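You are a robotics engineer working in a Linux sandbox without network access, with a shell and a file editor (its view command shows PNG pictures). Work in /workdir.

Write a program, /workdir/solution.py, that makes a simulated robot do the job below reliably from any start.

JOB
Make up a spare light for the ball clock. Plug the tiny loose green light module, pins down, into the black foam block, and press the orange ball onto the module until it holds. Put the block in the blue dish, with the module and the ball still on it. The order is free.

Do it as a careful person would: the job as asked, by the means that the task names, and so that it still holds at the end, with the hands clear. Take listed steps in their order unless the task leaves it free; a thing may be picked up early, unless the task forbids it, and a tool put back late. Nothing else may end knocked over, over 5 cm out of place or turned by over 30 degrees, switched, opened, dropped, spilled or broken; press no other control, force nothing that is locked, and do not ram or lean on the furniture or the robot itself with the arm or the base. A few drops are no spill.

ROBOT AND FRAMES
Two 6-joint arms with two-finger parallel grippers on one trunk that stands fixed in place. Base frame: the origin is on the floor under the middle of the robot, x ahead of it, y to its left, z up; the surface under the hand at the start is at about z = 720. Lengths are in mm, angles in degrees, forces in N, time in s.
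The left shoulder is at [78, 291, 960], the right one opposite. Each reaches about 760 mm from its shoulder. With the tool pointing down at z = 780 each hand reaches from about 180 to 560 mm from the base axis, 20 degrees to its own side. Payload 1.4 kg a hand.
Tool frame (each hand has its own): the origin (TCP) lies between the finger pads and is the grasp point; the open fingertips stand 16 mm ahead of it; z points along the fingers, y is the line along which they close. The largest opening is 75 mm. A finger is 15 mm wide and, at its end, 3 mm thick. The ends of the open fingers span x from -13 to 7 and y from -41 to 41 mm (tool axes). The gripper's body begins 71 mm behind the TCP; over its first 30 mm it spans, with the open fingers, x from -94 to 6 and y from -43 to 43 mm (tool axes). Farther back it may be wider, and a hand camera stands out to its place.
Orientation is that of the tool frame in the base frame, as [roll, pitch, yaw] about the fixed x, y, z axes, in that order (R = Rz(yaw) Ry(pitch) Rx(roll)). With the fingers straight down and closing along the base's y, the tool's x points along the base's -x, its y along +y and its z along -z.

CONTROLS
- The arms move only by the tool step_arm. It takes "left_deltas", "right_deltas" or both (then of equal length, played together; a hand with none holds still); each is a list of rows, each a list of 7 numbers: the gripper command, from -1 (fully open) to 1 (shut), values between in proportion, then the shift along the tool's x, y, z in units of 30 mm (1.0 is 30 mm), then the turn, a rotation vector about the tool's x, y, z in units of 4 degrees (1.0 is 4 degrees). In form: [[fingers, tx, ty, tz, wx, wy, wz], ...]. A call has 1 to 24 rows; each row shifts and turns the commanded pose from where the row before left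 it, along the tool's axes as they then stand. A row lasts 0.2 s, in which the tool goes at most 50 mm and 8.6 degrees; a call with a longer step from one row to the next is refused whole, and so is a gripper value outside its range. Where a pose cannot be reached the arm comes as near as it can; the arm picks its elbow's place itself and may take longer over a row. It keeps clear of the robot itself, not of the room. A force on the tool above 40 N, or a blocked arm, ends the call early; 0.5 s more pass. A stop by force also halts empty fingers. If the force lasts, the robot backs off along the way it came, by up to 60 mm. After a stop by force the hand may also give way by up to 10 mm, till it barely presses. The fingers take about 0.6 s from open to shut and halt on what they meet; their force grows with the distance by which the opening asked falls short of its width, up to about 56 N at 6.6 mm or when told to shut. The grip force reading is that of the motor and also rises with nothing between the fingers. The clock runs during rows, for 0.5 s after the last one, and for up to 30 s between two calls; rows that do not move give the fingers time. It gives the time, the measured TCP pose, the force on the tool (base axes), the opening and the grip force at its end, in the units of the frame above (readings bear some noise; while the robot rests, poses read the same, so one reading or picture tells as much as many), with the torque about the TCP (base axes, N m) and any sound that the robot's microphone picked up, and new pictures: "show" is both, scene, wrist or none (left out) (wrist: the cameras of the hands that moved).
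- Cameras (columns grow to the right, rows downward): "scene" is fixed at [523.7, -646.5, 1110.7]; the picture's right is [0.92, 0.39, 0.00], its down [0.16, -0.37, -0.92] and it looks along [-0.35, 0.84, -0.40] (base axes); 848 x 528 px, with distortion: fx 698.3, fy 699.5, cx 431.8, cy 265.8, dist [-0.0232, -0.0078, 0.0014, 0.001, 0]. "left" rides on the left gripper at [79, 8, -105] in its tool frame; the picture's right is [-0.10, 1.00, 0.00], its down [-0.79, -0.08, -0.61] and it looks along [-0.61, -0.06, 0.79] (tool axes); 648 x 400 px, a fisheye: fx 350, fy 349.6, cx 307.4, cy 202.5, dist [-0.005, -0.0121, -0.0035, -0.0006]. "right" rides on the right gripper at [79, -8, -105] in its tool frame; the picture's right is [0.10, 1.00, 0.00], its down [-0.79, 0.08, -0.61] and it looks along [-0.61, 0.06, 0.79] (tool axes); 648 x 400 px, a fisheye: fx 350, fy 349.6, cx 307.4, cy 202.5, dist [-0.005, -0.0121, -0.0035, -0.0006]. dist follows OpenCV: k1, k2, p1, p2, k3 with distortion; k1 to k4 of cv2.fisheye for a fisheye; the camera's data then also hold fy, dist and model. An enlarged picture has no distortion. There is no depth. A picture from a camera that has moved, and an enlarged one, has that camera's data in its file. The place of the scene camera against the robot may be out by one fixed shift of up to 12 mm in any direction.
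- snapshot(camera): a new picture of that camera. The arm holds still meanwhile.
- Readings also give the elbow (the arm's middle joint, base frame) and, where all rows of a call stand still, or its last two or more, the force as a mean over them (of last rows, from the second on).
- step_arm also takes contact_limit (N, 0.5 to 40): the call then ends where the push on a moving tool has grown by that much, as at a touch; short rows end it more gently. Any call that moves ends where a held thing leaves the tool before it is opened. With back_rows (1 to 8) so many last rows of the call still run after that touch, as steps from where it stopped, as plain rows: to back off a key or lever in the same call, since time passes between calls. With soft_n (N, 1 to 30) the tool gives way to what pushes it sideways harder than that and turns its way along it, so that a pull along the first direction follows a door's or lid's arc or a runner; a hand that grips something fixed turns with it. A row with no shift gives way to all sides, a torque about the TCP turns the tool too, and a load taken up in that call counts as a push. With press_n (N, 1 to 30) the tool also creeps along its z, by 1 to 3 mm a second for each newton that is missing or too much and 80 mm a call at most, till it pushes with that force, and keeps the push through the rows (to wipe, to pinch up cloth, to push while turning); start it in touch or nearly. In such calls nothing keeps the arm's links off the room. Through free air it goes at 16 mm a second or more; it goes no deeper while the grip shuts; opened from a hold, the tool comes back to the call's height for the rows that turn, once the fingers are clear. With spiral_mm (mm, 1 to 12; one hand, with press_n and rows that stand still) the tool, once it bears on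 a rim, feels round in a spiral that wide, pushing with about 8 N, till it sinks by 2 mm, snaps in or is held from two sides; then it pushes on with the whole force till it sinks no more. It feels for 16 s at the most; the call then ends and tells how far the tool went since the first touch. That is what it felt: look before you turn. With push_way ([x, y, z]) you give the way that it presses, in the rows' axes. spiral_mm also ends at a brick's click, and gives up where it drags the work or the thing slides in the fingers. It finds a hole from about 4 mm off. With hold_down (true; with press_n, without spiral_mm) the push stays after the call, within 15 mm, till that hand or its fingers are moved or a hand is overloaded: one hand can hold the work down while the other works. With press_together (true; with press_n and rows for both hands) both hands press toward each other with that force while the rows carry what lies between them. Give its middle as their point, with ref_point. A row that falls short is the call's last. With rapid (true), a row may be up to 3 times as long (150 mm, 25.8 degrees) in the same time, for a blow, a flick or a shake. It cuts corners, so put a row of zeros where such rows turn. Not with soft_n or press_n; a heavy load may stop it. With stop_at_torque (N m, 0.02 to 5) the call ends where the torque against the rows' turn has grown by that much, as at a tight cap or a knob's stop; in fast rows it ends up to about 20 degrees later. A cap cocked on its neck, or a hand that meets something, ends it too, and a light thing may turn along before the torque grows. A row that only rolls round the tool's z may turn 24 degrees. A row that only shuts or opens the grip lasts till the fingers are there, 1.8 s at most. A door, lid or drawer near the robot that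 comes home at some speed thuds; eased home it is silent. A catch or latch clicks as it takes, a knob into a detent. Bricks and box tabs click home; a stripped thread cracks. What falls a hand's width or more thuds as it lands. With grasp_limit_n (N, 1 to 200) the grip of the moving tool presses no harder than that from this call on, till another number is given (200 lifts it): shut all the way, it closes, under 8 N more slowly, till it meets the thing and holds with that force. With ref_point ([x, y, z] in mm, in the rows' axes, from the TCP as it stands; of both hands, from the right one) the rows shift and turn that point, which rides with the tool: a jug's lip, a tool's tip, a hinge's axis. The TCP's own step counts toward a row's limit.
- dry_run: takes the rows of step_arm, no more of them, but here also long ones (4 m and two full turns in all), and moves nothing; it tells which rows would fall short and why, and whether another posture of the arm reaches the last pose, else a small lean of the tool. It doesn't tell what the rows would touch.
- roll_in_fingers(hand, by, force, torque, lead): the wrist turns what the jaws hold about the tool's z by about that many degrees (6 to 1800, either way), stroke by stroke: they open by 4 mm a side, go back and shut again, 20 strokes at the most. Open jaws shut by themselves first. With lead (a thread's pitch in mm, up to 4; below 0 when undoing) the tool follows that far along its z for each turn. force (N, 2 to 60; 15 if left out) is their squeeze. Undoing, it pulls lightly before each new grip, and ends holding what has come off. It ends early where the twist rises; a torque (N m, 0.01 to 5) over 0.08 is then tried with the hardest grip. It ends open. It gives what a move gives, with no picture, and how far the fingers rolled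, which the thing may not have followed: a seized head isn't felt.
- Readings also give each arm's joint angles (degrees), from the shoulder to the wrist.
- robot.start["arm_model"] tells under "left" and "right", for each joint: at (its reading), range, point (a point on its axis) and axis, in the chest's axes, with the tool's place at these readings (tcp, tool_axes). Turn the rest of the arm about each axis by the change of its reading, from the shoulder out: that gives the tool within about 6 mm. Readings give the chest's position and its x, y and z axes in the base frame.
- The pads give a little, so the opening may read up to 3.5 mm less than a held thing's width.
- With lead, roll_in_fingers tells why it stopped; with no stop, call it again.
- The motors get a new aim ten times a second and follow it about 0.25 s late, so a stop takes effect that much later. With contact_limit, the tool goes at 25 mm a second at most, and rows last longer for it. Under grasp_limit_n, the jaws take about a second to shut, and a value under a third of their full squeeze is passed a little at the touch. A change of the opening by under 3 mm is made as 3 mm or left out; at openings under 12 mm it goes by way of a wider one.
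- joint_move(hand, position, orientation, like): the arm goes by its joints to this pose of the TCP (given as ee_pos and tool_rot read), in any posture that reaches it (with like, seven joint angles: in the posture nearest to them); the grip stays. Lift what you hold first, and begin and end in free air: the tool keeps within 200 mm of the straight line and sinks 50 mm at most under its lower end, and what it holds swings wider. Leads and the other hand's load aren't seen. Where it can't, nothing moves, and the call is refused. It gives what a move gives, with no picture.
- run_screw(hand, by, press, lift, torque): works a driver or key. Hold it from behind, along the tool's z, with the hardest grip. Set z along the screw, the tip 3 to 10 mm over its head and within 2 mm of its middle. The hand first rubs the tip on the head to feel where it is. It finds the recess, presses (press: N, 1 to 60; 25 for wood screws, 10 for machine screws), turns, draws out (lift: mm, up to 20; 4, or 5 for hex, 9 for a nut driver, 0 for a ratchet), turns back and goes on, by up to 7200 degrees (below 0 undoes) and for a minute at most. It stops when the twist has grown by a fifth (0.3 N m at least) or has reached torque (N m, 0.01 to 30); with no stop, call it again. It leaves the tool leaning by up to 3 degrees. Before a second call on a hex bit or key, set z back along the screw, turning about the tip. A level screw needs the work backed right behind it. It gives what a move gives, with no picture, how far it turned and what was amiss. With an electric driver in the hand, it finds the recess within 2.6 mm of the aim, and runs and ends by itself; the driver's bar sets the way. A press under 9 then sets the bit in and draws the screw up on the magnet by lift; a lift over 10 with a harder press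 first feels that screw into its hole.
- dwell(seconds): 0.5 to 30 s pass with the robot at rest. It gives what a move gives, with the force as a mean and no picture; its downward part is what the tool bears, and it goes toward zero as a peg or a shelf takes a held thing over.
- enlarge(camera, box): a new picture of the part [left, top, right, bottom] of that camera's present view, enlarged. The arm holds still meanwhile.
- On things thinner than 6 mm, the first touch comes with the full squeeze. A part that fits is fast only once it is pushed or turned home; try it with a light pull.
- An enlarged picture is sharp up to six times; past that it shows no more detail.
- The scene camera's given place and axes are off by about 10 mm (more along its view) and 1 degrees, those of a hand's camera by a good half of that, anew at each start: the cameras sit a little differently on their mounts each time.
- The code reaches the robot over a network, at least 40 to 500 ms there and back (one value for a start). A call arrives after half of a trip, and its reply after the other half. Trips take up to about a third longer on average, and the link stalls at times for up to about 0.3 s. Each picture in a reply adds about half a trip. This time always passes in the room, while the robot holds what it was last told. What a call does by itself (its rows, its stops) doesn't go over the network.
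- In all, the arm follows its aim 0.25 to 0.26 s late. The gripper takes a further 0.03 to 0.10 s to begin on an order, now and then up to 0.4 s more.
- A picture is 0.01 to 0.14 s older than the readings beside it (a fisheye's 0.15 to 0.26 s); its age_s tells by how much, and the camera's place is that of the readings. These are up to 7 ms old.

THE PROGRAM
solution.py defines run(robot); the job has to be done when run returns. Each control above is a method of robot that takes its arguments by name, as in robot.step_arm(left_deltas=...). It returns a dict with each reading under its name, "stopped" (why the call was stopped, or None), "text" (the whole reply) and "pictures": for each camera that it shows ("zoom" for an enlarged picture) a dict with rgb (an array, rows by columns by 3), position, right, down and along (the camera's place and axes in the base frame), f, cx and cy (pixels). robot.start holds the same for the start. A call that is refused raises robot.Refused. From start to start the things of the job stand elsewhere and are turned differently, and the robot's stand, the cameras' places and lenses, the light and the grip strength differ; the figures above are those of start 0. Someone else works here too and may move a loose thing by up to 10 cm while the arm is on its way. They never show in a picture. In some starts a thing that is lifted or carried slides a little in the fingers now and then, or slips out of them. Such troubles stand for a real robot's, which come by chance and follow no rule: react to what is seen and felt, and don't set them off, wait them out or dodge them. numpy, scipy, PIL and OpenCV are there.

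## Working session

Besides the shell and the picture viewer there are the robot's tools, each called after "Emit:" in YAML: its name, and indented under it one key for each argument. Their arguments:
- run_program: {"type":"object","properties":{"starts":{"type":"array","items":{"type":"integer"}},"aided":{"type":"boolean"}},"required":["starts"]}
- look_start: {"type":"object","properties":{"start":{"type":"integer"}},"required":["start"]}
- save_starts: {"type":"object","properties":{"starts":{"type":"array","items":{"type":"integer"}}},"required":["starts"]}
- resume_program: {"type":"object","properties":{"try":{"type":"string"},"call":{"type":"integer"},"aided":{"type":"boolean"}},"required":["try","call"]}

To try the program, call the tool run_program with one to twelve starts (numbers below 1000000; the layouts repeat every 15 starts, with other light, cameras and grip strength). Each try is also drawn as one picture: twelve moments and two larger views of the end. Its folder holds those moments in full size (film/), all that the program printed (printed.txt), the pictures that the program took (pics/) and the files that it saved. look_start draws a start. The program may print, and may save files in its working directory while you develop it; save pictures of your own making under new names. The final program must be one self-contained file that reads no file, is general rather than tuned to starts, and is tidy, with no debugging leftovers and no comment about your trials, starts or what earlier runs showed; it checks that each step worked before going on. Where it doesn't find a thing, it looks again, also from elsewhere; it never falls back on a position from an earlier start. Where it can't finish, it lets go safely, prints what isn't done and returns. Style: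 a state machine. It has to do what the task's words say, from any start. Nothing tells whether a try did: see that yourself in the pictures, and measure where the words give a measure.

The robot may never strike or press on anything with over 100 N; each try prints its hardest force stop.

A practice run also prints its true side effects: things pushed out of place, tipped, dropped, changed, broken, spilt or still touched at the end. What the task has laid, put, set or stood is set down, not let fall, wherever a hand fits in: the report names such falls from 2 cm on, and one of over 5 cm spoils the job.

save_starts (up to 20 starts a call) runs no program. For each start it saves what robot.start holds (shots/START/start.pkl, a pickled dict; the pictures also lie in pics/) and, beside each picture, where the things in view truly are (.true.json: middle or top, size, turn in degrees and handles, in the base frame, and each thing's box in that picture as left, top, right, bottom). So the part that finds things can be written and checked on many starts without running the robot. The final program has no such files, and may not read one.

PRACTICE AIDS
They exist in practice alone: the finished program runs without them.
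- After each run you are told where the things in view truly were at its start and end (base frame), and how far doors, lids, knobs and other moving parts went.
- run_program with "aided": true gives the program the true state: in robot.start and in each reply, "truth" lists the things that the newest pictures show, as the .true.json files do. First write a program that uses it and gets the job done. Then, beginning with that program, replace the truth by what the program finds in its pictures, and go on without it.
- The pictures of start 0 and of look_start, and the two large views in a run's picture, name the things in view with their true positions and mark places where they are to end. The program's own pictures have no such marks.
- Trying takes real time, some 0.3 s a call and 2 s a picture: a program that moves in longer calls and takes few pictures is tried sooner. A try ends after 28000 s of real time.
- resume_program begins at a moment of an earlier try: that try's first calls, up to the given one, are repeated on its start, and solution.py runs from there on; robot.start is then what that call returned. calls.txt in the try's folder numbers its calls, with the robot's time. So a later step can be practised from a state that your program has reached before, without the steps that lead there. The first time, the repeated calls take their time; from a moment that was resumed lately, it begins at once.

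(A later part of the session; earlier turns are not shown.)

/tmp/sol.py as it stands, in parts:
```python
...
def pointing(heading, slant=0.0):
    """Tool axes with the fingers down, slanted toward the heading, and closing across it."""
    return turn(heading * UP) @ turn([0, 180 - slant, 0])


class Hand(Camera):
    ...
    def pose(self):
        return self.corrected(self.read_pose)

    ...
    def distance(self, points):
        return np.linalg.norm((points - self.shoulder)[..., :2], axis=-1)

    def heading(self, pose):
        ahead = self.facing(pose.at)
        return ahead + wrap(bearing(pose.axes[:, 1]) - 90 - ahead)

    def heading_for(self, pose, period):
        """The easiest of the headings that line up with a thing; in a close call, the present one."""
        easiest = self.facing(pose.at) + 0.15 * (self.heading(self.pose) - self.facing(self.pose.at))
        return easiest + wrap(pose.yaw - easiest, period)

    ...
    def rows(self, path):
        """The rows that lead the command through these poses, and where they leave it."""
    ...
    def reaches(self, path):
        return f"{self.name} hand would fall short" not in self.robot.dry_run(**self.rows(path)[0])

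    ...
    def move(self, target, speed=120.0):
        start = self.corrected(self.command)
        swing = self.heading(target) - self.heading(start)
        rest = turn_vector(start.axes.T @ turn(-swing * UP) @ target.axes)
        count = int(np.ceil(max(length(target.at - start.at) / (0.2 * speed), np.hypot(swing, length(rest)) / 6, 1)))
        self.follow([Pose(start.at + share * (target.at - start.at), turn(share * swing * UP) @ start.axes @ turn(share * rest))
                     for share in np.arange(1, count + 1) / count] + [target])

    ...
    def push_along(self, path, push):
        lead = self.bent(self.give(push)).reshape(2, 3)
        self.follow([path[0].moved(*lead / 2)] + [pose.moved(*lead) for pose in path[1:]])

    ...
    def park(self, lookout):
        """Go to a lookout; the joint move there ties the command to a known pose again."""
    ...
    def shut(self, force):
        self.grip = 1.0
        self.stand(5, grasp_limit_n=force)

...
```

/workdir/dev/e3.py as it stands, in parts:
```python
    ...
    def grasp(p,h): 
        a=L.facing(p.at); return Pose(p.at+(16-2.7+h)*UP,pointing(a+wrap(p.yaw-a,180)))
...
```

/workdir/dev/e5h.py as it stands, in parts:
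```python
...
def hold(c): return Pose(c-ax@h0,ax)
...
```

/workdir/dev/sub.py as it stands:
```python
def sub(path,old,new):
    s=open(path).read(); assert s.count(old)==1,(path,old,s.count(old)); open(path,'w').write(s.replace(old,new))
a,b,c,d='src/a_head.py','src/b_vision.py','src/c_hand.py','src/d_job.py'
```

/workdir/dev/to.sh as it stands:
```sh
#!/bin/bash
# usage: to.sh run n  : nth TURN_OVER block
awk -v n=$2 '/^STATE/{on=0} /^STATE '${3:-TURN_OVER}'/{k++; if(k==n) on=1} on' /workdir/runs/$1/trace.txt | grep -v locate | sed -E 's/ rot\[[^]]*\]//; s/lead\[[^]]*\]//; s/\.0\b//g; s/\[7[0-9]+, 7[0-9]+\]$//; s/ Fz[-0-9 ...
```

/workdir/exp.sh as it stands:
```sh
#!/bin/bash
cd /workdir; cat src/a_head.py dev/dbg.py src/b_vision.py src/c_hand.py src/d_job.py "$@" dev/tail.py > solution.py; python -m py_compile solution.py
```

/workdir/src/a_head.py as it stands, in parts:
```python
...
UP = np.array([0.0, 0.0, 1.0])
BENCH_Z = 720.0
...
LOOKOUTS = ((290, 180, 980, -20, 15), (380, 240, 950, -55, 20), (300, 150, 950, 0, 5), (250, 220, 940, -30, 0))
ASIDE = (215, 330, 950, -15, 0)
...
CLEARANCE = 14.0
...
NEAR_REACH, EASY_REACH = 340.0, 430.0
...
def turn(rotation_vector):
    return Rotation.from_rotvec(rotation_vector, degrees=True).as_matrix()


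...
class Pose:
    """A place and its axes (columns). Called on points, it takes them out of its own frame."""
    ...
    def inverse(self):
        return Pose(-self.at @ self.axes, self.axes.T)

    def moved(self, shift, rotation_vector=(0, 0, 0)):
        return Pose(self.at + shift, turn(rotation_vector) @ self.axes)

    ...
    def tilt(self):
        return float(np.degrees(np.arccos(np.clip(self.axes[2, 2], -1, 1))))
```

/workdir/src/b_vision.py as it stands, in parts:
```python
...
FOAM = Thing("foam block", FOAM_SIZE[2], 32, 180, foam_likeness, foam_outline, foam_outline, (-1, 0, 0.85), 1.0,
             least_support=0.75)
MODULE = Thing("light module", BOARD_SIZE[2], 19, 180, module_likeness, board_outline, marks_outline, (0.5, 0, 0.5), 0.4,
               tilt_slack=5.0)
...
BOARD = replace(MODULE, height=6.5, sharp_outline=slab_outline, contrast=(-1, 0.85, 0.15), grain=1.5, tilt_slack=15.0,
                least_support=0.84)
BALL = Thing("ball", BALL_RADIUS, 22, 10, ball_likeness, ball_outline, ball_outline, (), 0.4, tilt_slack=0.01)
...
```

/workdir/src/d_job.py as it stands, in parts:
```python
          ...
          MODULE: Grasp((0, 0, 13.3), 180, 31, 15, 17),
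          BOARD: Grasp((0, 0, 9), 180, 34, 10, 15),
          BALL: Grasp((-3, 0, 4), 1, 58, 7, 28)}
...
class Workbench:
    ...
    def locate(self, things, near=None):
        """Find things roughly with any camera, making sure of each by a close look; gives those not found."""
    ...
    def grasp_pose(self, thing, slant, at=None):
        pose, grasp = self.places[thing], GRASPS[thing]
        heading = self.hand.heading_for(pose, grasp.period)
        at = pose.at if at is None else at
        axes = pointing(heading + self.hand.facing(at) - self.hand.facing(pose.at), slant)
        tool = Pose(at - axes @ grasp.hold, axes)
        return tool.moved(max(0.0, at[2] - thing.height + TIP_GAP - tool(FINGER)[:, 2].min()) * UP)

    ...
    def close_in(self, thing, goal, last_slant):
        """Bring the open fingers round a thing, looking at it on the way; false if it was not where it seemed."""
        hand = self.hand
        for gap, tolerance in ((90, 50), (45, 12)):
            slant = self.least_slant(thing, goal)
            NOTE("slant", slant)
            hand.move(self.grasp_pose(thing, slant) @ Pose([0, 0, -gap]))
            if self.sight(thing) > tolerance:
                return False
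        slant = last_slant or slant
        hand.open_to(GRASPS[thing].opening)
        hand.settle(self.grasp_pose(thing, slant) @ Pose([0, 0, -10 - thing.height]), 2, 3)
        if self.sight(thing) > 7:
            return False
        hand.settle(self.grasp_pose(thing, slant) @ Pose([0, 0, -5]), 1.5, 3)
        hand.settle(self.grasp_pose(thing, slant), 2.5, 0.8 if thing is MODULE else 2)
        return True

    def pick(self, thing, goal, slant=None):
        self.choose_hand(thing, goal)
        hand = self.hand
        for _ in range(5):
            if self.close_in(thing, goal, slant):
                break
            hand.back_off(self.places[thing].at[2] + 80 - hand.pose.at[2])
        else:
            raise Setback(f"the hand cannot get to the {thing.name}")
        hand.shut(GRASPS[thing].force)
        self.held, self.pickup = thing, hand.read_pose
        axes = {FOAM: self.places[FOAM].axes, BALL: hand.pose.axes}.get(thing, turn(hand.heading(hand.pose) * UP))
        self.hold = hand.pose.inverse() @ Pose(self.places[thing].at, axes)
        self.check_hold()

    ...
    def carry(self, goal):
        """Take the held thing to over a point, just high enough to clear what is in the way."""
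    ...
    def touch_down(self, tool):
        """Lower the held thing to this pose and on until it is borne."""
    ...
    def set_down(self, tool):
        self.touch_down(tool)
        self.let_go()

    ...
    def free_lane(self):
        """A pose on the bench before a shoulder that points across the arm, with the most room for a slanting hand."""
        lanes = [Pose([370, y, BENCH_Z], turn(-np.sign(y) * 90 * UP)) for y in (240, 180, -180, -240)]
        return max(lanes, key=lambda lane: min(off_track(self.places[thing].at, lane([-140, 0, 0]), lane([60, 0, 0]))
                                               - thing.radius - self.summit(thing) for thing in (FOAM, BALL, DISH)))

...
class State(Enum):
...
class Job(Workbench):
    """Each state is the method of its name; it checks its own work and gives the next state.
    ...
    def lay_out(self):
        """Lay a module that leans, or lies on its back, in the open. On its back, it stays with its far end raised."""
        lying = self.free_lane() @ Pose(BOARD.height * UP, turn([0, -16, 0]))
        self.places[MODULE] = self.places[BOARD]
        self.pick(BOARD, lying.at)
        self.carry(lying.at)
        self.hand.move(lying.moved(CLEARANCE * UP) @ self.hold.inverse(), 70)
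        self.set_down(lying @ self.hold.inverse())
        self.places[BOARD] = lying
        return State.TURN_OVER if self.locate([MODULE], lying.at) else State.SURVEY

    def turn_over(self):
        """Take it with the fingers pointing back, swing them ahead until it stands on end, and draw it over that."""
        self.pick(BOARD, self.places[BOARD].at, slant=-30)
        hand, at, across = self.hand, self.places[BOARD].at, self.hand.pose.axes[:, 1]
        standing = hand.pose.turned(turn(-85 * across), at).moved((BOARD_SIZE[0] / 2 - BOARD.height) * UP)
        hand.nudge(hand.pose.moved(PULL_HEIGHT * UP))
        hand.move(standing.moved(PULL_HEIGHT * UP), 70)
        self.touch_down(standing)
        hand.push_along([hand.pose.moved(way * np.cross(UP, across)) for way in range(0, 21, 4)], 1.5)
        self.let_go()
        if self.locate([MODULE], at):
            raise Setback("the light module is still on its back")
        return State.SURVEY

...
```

```bash
cd /workdir && cat > /tmp/ed.py <<'E'
exec(open('dev/sub.py').read())
sub(a,'''        return float(np.degrees(np.arccos(np.clip(self.axes[2, 2], -1, 1))))
''','''        return float(np.degrees(np.arccos(np.clip(self.axes[2, 2], -1, 1))))

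    def along_slope(self):
        """The same pose with its x along the steeper one of its x and y."""
        return self @ Pose([0, 0, 0], turn(90 * np.argmax(np.abs(self.axes[2, :2])) * UP))
''')
sub(d,'heading = self.hand.heading_for(pose, grasp.period)','heading = self.hand.heading_for(pose.along_slope() if thing is BOARD else pose, grasp.period)')
sub(d,'''{FOAM: self.places[FOAM].axes, BALL: hand.pose.axes}.get(thing, turn(hand.heading(hand.pose) * UP))''',
 '''{MODULE: turn(hand.heading(hand.pose) * UP), BALL: hand.pose.axes}.get(thing, self.places[thing].axes)''')
sub(d,'0.8 if thing is MODULE else 2','0.8 if thing in (MODULE, BOARD) else 2')
sub(d,'180, 34, 10, 15)','180, 42, 10, 17)')
sub(d,'''        lanes = [Pose([370, y, BENCH_Z], turn(-np.sign(y) * 90 * UP)) for y in (240, 180, -180, -240)]
''','''        side = 1 if self.hands[0].distance(self.places[BOARD].at) < EASY_REACH + 100 else -1
        lanes = [Pose([370, side * y, self.places[BOARD].at[2]], turn(-side * 90 * UP)) for y in (160, 220, 280)]
''')
sub(d,'''        lying = self.free_lane() @ Pose(BOARD.height * UP, turn([0, -16, 0]))
        self.places[MODULE] = self.places[BOARD]
        self.pick(BOARD, lying.at)
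        self.carry(lying.at)
        self.hand.move(lying.moved(CLEARANCE * UP) @ self.hold.inverse(), 70)
        self.set_down(lying @ self.hold.inverse())
        self.places[BOARD] = lying
        return State.TURN_OVER if self.locate([MODULE], lying.at) else State.SURVEY
''','''        lane = self.free_lane()
        self.places[MODULE] = self.places[BOARD]
        self.pick(BOARD, lane.at)
        rise = np.degrees(np.arcsin(self.hold.axes[0, 2]))
        lying = lane @ Pose([0, 0, 0], pointing(0, 16 - rise)) @ Pose(-self.hold.at)
        self.carry(lane.at)
        self.hand.move(lying.moved(CLEARANCE * UP), 70)
        self.set_down(lying)
        self.places[BOARD] = lane
        return State.TURN_OVER if self.locate([MODULE], lane.at) else State.SURVEY
''')
sub(d,'''        self.touch_down(standing)
        hand.push_along([hand.pose.moved(way * np.cross(UP, across)) for way in range(0, 21, 4)], 1.5)''','''        self.touch_down(standing)
        hand.shut(2)
        hand.push_along([hand.pose.moved(way * np.cross(UP, across)) for way in range(0, 16, 3)], 2)''')
E
python /tmp/ed.py; ./exp.sh dev/e17.py
```

```text
(no output)
```

Emit:
run_program:
  starts: [5,10,9]
  aided: true

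```text
start 5: the program ran to its end; ended at 1167 s after 1235 calls; force stops 0; side effects: led spare tipped; picture: runs/067_start5/film.png
truly, at the start (base frame, mm): black foam block middle [508.0, 105.0, 724.0], turned 102.0 degrees; light module from the foam block middle [395.0, 76.0, 724.0], turned -48.0 degrees; blue dish middle [457.0, -146.0, 731.0], turned 121.0 degrees; alkaline cell middle [568.0, 440.0, 729.0], turned -90.0 degrees; sponge middle [600.0, 555.0, 736.0]; alkaline cell middle [588.0, 440.0, 729.0], turned -90.0 degrees; red flat cell tub middle [580.0, 655.0, 745.0], turned -90.0 degrees; small cell tray middle [600.0, 440.0, 726.0], turned -90.0 degrees; rechargeable cell middle [608.0, 440.0, 729.0], turned -90.0 degrees; rechargeable cell middle [628.0, 440.0, 729.0], turned -90.0 degrees; cell tester middle [615.0, 310.0, 733.0], turned -90.0 degrees; tester contact slider middle [597.0, 278.0, 745.0], slid to -0.0 (shut 0.0, open 12.0); ping pong ball middle [580.0, -40.0, 740.0], turned -90.0 degrees
truly, at the end (base frame, mm): black foam block middle [363.0, 5.0, 724.0], turned 105.0 degrees; light module from the foam block middle [438.0, -32.0, 730.0], turned 158.0 degrees; blue dish middle [457.0, -146.0, 731.0], turned 121.0 degrees; tester contact slider middle [597.0, 278.0, 745.0], slid to -0.0 (shut 0.0, open 12.0); ping pong ball middle [580.0, -40.0, 740.0], turned -90.0 degrees; cell tester middle [615.0, 310.0, 733.0], turned -90.0 degrees
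truly, parts that move: tester contact slider slides from 0 (shut) to 12 (open) mm: -0 at the start, -0 to -0 on the way, -0 at the end
!pose is now the measured one
384,70/150 LAY_ 372,279/150 TURN 367,293/0
spoil:  of the left hand's reach
spoil: e is now the measured one
spoil:  of the left hand's reach
438,-32/90 !t module is nowhere in sight !t module is nowhere in sight !t module is nowhere in sight !t module is nowhere in sight

start 10: the program ran to its end; ended at 308 s after 755 calls; force stops 0; side effects: led spare tipped; picture: runs/067_start10/film.png
truly, at the start (base frame, mm): black foam block middle [523.0, 127.0, 724.0], turned -55.0 degrees; light module from the foam block middle [389.0, 146.0, 724.0], turned -15.0 degrees; blue dish middle [362.0, 25.0, 731.0], turned 68.0 degrees; tester contact slider middle [597.0, 328.0, 745.0], slid to -0.0 (shut 0.0, open 12.0); ping pong ball middle [580.0, 10.0, 740.0], turned -90.0 degrees; cell tester middle [615.0, 360.0, 733.0], turned -90.0 degrees; alkaline cell middle [568.0, 490.0, 729.0], turned -90.0 degrees; alkaline cell middle [588.0, 490.0, 729.0], turned -90.0 degrees
truly, at the end (base frame, mm): black foam block middle [456.0, 110.0, 724.0], turned -59.0 degrees; light module from the foam block middle [449.0, 156.0, 730.0], turned -174.0 degrees; blue dish middle [362.0, 25.0, 731.0], turned 68.0 degrees; tester contact slider middle [597.0, 328.0, 745.0], slid to -0.0 (shut 0.0, open 12.0); ping pong ball middle [580.0, 10.0, 740.0], turned -90.0 degrees; cell tester middle [615.0, 360.0, 733.0], turned -90.0 degrees
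truly, parts that move: tester contact slider slides from 0 (shut) to 12 (open) mm: -0 at the start, -0 to -0 on the way, -0 at the end
449,156/90 !light module is out of reach LAY_ 449,156/90 !light module is out of reach LAY_ 449,156/90 !light module is out of reach LAY_ 449,156/90 !light module is out of reach LAY_ 449,156/90

start 9: the program ran to its end; ended at 622 s after 793 calls; force stops 0; side effects: led spare tipped; led spare is still touched; picture: runs/067_start9/film.png
truly, at the start (base frame, mm): black foam block middle [473.0, -2.0, 724.0], turned 37.0 degrees; light module from the foam block middle [336.0, 193.0, 724.0], turned -36.0 degrees; blue dish middle [372.0, -262.0, 731.0], turned 118.0 degrees; ping pong ball middle [530.0, -90.0, 740.0], turned -90.0 degrees; tester contact slider middle [547.0, 228.0, 745.0], slid to -0.0 (shut 0.0, open 12.0); cell tester middle [565.0, 260.0, 733.0], turned -90.0 degrees; green carrier board middle [595.0, -405.0, 757.0], turned -86.0 degrees; sleeve offcut middle [672.0, -290.0, 757.0], turned -98.0 degrees; offcut tin middle [685.0, -295.0, 761.0], turned -84.0 degrees; sleeve offcut middle [685.0, -295.0, 757.0], turned -84.0 degrees; alkaline cell middle [518.0, 390.0, 729.0], turned -90.0 degrees; bare copper lead middle [655.0, -380.0, 754.0], turned -70.0 degrees; sleeve offcut middle [698.0, -300.0, 757.0], turned -70.0 degrees; alkaline cell middle [538.0, 390.0, 729.0], turned -90.0 degrees; small cell tray middle [550.0, 390.0, 726.0], turned -90.0 degrees; rechargeable cell middle [558.0, 390.0, 729.0], turned -90.0 degrees
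truly, at the end (base frame, mm): black foam block middle [312.0, -61.0, 724.0], turned 29.0 degrees; light module from the foam block middle [363.0, 279.0, 731.0], turned 90.0 degrees; blue dish middle [372.0, -262.0, 731.0], turned 118.0 degrees; alkaline cell middle [518.0, 390.0, 729.0], turned -90.0 degrees; tester contact slider middle [547.0, 228.0, 745.0], slid to -0.0 (shut 0.0, open 12.0); cell tester middle [565.0, 260.0, 733.0], turned -90.0 degrees; alkaline cell middle [538.0, 390.0, 729.0], turned -90.0 degrees; small cell tray middle [550.0, 390.0, 726.0], turned -90.0 degrees; rechargeable cell middle [558.0, 390.0, 729.0], turned -90.0 degrees; rechargeable cell middle [578.0, 390.0, 729.0], turned -90.0 degrees; sponge middle [550.0, 505.0, 736.0]; red flat cell tub middle [530.0, 605.0, 745.0], turned -90.0 degrees; ping pong ball middle [530.0, -90.0, 740.0], turned -90.0 degrees; green carrier board middle [595.0, -405.0, 757.0], turned -86.0 degrees
truly, parts that move: tester contact slider slides from 0 (shut) to 12 (open) mm: -0 at the start, -0 to -0 on the way, -0 at the end; top right parts cabinet drawer slides from 0 (shut) to 125 (open) mm: 0 at the start, 0 to 0 on the way, 0 at the end; third right parts cabinet drawer slides from 0 (shut) to 125 (open) mm: 0 at the start, 0 to 0 on the way, 0 at the end; bottom right parts cabinet drawer slides from 0 (shut) to 125 (open) mm: 0 at the start, 0 to 0 on the way, 0 at the end; second right parts cabinet drawer slides from 0 (shut) to 125 (open) mm: 0 at the start, 0 to 0 on the way, 0 at the end
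392,-36/150 !e has shifted in the fingers LAY_ 390,-36/153 !e has shifted in the fingers LAY_ 388,-36/151 LAY_ 367,275/150 !out of the left hand's reach TURN 364,279/163 LAY_ 367,280/150 !out of the left hand's reach TURN 363,279/67
```

```bash
cd /workdir && cat > dev/e16.py <<'E'
def run(robot):
    J=Job(robot); h=J.hand=J.hands[0]
    J.hands[1].park(ASIDE); h.park(LOOKOUTS[0])
    for hd in (-90,-60,-35):
      for x in (350,390):
        row=[]
        for y in (160,220,280):
          at=np.array([x,y,765.])
          def ok(s): return h.reaches([Pose(at+30*UP,pointing(hd/2,5)),Pose(at,pointing(hd,0)),Pose(at,pointing(hd,s/2)),Pose(at,pointing(hd,s))])
          lo=[s for s in (-20,-25,-30,-35,-45) if ok(s)]; hi=[s for s in (40,45,50,55,60,65) if ok(s)]
          row.append((y,min(lo,default=0),max(hi,default=0)))
        print(hd,x,row)
    at=np.array([370,280,765.]); print(robot.dry_run(**h.rows([Pose(at,pointing(-90,0)),Pose(at,pointing(-90,60))])[0])[:200])
E
./exp.sh dev/e16.py; dev/to.sh 067_start9 1 | tail -8 | cut -c1-80; grep -E "^   fit" runs/067_start10/trace.txt | tail -1
```

```text
 l t483.2 n2 at[364.4 264. 735.1] w41.3 g0.1 
 l t484.4 n2 at[364.4 263.9 734.8] w41.3 g0.6 
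 l t486.9 n5 at[363.4 266.3 734.8] w30.4 g6.1 {'grasp_limit_n': 10} 
 mod [365, 276, 724] 177 163 
 fit110 mod sup 1.00 at [364.2 274.8 725.8] yaw -4.3 tilt 26.1
hold [ 2.8 0.5 12.1] [ 97.8 103.8 62.8]
 l t489.6 n7 at[362.2 268.1 751. ] w30.2 g10.3 
 mod [364, 279, 739] 177 163 
   fit105 light module sup 0.85 at [ 672.  -240.6  712.9] yaw 93.7 tilt 3.7
```

Emit:
run_program:
  starts: [10]
  aided: true

```text
start 10: the program crashed; ended at 20 s after 205 calls; force stops 0; side effects: none; picture: runs/068_start10/film.png
truly, at the start (base frame, mm): black foam block middle [523.0, 127.0, 724.0], turned -55.0 degrees; light module from the foam block middle [389.0, 146.0, 724.0], turned -15.0 degrees; blue dish middle [362.0, 25.0, 731.0], turned 68.0 degrees; tester contact slider middle [597.0, 328.0, 745.0], slid to -0.0 (shut 0.0, open 12.0); ping pong ball middle [580.0, 10.0, 740.0], turned -90.0 degrees; cell tester middle [615.0, 360.0, 733.0], turned -90.0 degrees; alkaline cell middle [568.0, 490.0, 729.0], turned -90.0 degrees; alkaline cell middle [588.0, 490.0, 729.0], turned -90.0 degrees
truly, at the end (base frame, mm): black foam block middle [523.0, 127.0, 724.0], turned -55.0 degrees; light module from the foam block middle [389.0, 146.0, 724.0], turned -15.0 degrees; blue dish middle [362.0, 25.0, 731.0], turned 68.0 degrees; tester contact slider middle [597.0, 328.0, 745.0], slid to -0.0 (shut 0.0, open 12.0); ping pong ball middle [580.0, 10.0, 740.0], turned -90.0 degrees; cell tester middle [615.0, 360.0, 733.0], turned -90.0 degrees
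truly, parts that move: tester contact slider slides from 0 (shut) to 12 (open) mm: -0 at the start, -0 to -0 on the way, -0 at the end
-90 350 [(160, -45, 65), (220, -45, 65), (280, -45, 55)]
-90 390 [(160, -45, 65), (220, -45, 65), (280, -45, 60)]
-60 350 [(160, -45, 65), (220, -45, 65), (280, -45, 65)]
-60 390 [(160, -35, 65), (220, -45, 65), (280, -45, 65)]
-35 350 [(160, -35, 65), (220, -45, 65), (280, -45, 65)]
-35 390 [(160, -30, 65), (220, -35, 65), (280, -35, 65)]
Traceback (most recent call last):
  File "solution.py", line 1236, in run
    try: _run(robot)
         ~~~~^^^^^^^
  File "solution.py", line 1230, in run
    at=np.array([370,280,765.]); print(robot.dry_run(**h.rows([Pose(at,pointing(-90,0)),Pose(at,pointing(-90,60))])[0])[:200])
                                       ~~~~~~~~~~~~~~~~~~~~~~~~~~~~~~~~~~~~~~~~~~~~~~~~~~~~~~~~~~~~~~~~~~~~~~~~~~~~~~~~^^^^^^
KeyError: slice(None, 200, None)
```

```bash
cd /workdir && ls && cat build.sh exp.sh && diff -r src_v4 src; wc -l src/*
```

```text
__pycache__
build.sh
dev
exp.sh
pics
runs
shots
solution.py
src
src_v0
src_v1
src_v2
src_v3
src_v4
start0
trace.txt
#!/bin/bash
cd /workdir
if [ "$1" = final ]; then
  cat src/a_head.py src/b_vision.py src/c_hand.py src/d_job.py | grep -v -E '^\s*(NOTE|TRACE|DEBUG)\(' > solution.py
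else
  cat src/a_head.py dev/dbg.py src/b_vision.py src/c_hand.py src/d_job.py dev/tail.py > solution.py
fi
python -m py_compile solution.py && wc -l solution.py
#!/bin/bash
cd /workdir; cat src/a_head.py dev/dbg.py src/b_vision.py src/c_hand.py src/d_job.py "$@" dev/tail.py > solution.py; python -m py_compile solution.py
diff -r src_v4/a_head.py src/a_head.py
137a138,141
>     def along_slope(self):
>         """The same pose with its x along the steeper one of its x and y."""
>         return self @ Pose([0, 0, 0], turn(90 * np.argmax(np.abs(self.axes[2, :2])) * UP))
> 
diff -r src_v4/b_vision.py src/b_vision.py
40a41,44
> def slab_outline(eye):
>     return box_outline(BOARD_SIZE * [1, 1, 0.35], eye)
> 
> 
106a111,113
> # The module again, known by its board alone, for when it does not lie flat on its pins.
> BOARD = replace(MODULE, height=6.5, sharp_outline=slab_outline, contrast=(-1, 0.85, 0.15), grain=1.5, tilt_slack=15.0,
>                 least_support=0.84)
diff -r src_v4/c_hand.py src/c_hand.py
141c141,145
<         self.nudge(self.pose @ Pose([0, 0, -distance]), speed=60)
---
>         """Draw back along the fingers, by less where the arm cannot go so far."""
>         while distance > 0 and not self.reaches([self.pose @ Pose([0, 0, -distance - 10])]):
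>             distance -= 15
>         if distance > 0:
>             self.nudge(self.pose @ Pose([0, 0, -distance]), speed=60)
diff -r src_v4/d_job.py src/d_job.py
13a14
>           BOARD: Grasp((0, 0, 9), 180, 42, 10, 17),
133c134
<         heading = self.hand.heading_for(pose, grasp.period)
---
>         heading = self.hand.heading_for(pose.along_slope() if thing is BOARD else pose, grasp.period)
160c161
<     def close_in(self, thing, goal):
---
>     def close_in(self, thing, goal, last_slant):
168a170
>         slant = last_slant or slant
174c176
<         hand.settle(self.grasp_pose(thing, slant), 2.5, 0.8 if thing is MODULE else 2)
---
>         hand.settle(self.grasp_pose(thing, slant), 2.5, 0.8 if thing in (MODULE, BOARD) else 2)
177c179
<     def pick(self, thing, goal):
---
>     def pick(self, thing, goal, slant=None):
181c183
<             if self.close_in(thing, goal):
---
>             if self.close_in(thing, goal, slant):
183c185
<             hand.back_off(max(0.0, self.places[thing].at[2] + 80 - hand.pose.at[2]))
---
>             hand.back_off(self.places[thing].at[2] + 80 - hand.pose.at[2])
188c190
<         axes = {FOAM: self.places[FOAM].axes, MODULE: turn(hand.heading(hand.pose) * UP), BALL: hand.pose.axes}[thing]
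---
>         axes = {MODULE: turn(hand.heading(hand.pose) * UP), BALL: hand.pose.axes}.get(thing, self.places[thing].axes)
223,224c225,226
<     def set_down(self, tool):
<         """Lower the held thing to this pose and on until it is borne, then let go of it."""
---
>     def touch_down(self, tool):
>         """Lower the held thing to this pose and on until it is borne."""
230a233,235
> 
>     def set_down(self, tool):
>         self.touch_down(tool)
259a265,271
>     def free_lane(self):
>         """A pose on the bench before a shoulder that points across the arm, with the most room for a slanting hand."""
>         side = 1 if self.hands[0].distance(self.places[BOARD].at) < EASY_REACH + 100 else -1
>         lanes = [Pose([370, side * y, self.places[BOARD].at[2]], turn(-side * 90 * UP)) for y in (160, 220, 280)]
>         return max(lanes, key=lambda lane: min(off_track(self.places[thing].at, lane([-140, 0, 0]), lane([60, 0, 0]))
>                                                - thing.radius - self.summit(thing) for thing in (FOAM, BALL, DISH)))
> 
318a331,332
>     LAY_OUT = auto()
>     TURN_OVER = auto()
356a371,372
>         if missing == [MODULE] and not self.locate([BOARD]):
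>             return State.LAY_OUT
362a379,406
>     def lay_out(self):
>         """Lay a module that leans, or lies on its back, in the open. On its back, it stays with its far end raised."""
>         lane = self.free_lane()
>         self.places[MODULE] = self.places[BOARD]
>         self.pick(BOARD, lane.at)
>         rise = np.degrees(np.arcsin(self.hold.axes[0, 2]))
>         lying = lane @ Pose([0, 0, 0], pointing(0, 16 - rise)) @ Pose(-self.hold.at)
>         self.carry(lane.at)
>         self.hand.move(lying.moved(CLEARANCE * UP), 70)
>         self.set_down(lying)
>         self.places[BOARD] = lane
>         return State.TURN_OVER if self.locate([MODULE], lane.at) else State.SURVEY
> 
>     def turn_over(self):
>         """Take it with the fingers pointing back, swing them ahead until it stands on end, and draw it over that."""
>         self.pick(BOARD, self.places[BOARD].at, slant=-30)
>         hand, at, across = self.hand, self.places[BOARD].at, self.hand.pose.axes[:, 1]
>         standing = hand.pose.turned(turn(-85 * across), at).moved((BOARD_SIZE[0] / 2 - BOARD.height) * UP)
>         hand.nudge(hand.pose.moved(PULL_HEIGHT * UP))
>         hand.move(standing.moved(PULL_HEIGHT * UP), 70)
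>         self.touch_down(standing)
>         hand.shut(2)
>         hand.push_along([hand.pose.moved(way * np.cross(UP, across)) for way in range(0, 16, 3)], 2)
>         self.let_go()
>         if self.locate([MODULE], at):
>             raise Setback("the light module is still on its back")
>         return State.SURVEY
> 
466c510,511
<         return State.BRING_PART if self.patience > 0 and self.gripping() and self.held not in self.stack else State.PUT_BACK
---
>         again = self.patience > 0 and self.gripping() and self.held in PARTS[len(self.stack):]
>         return State.BRING_PART if again else State.PUT_BACK
  142 src/a_head.py
  314 src/b_vision.py
  192 src/c_hand.py
  548 src/d_job.py
 1196 total
```

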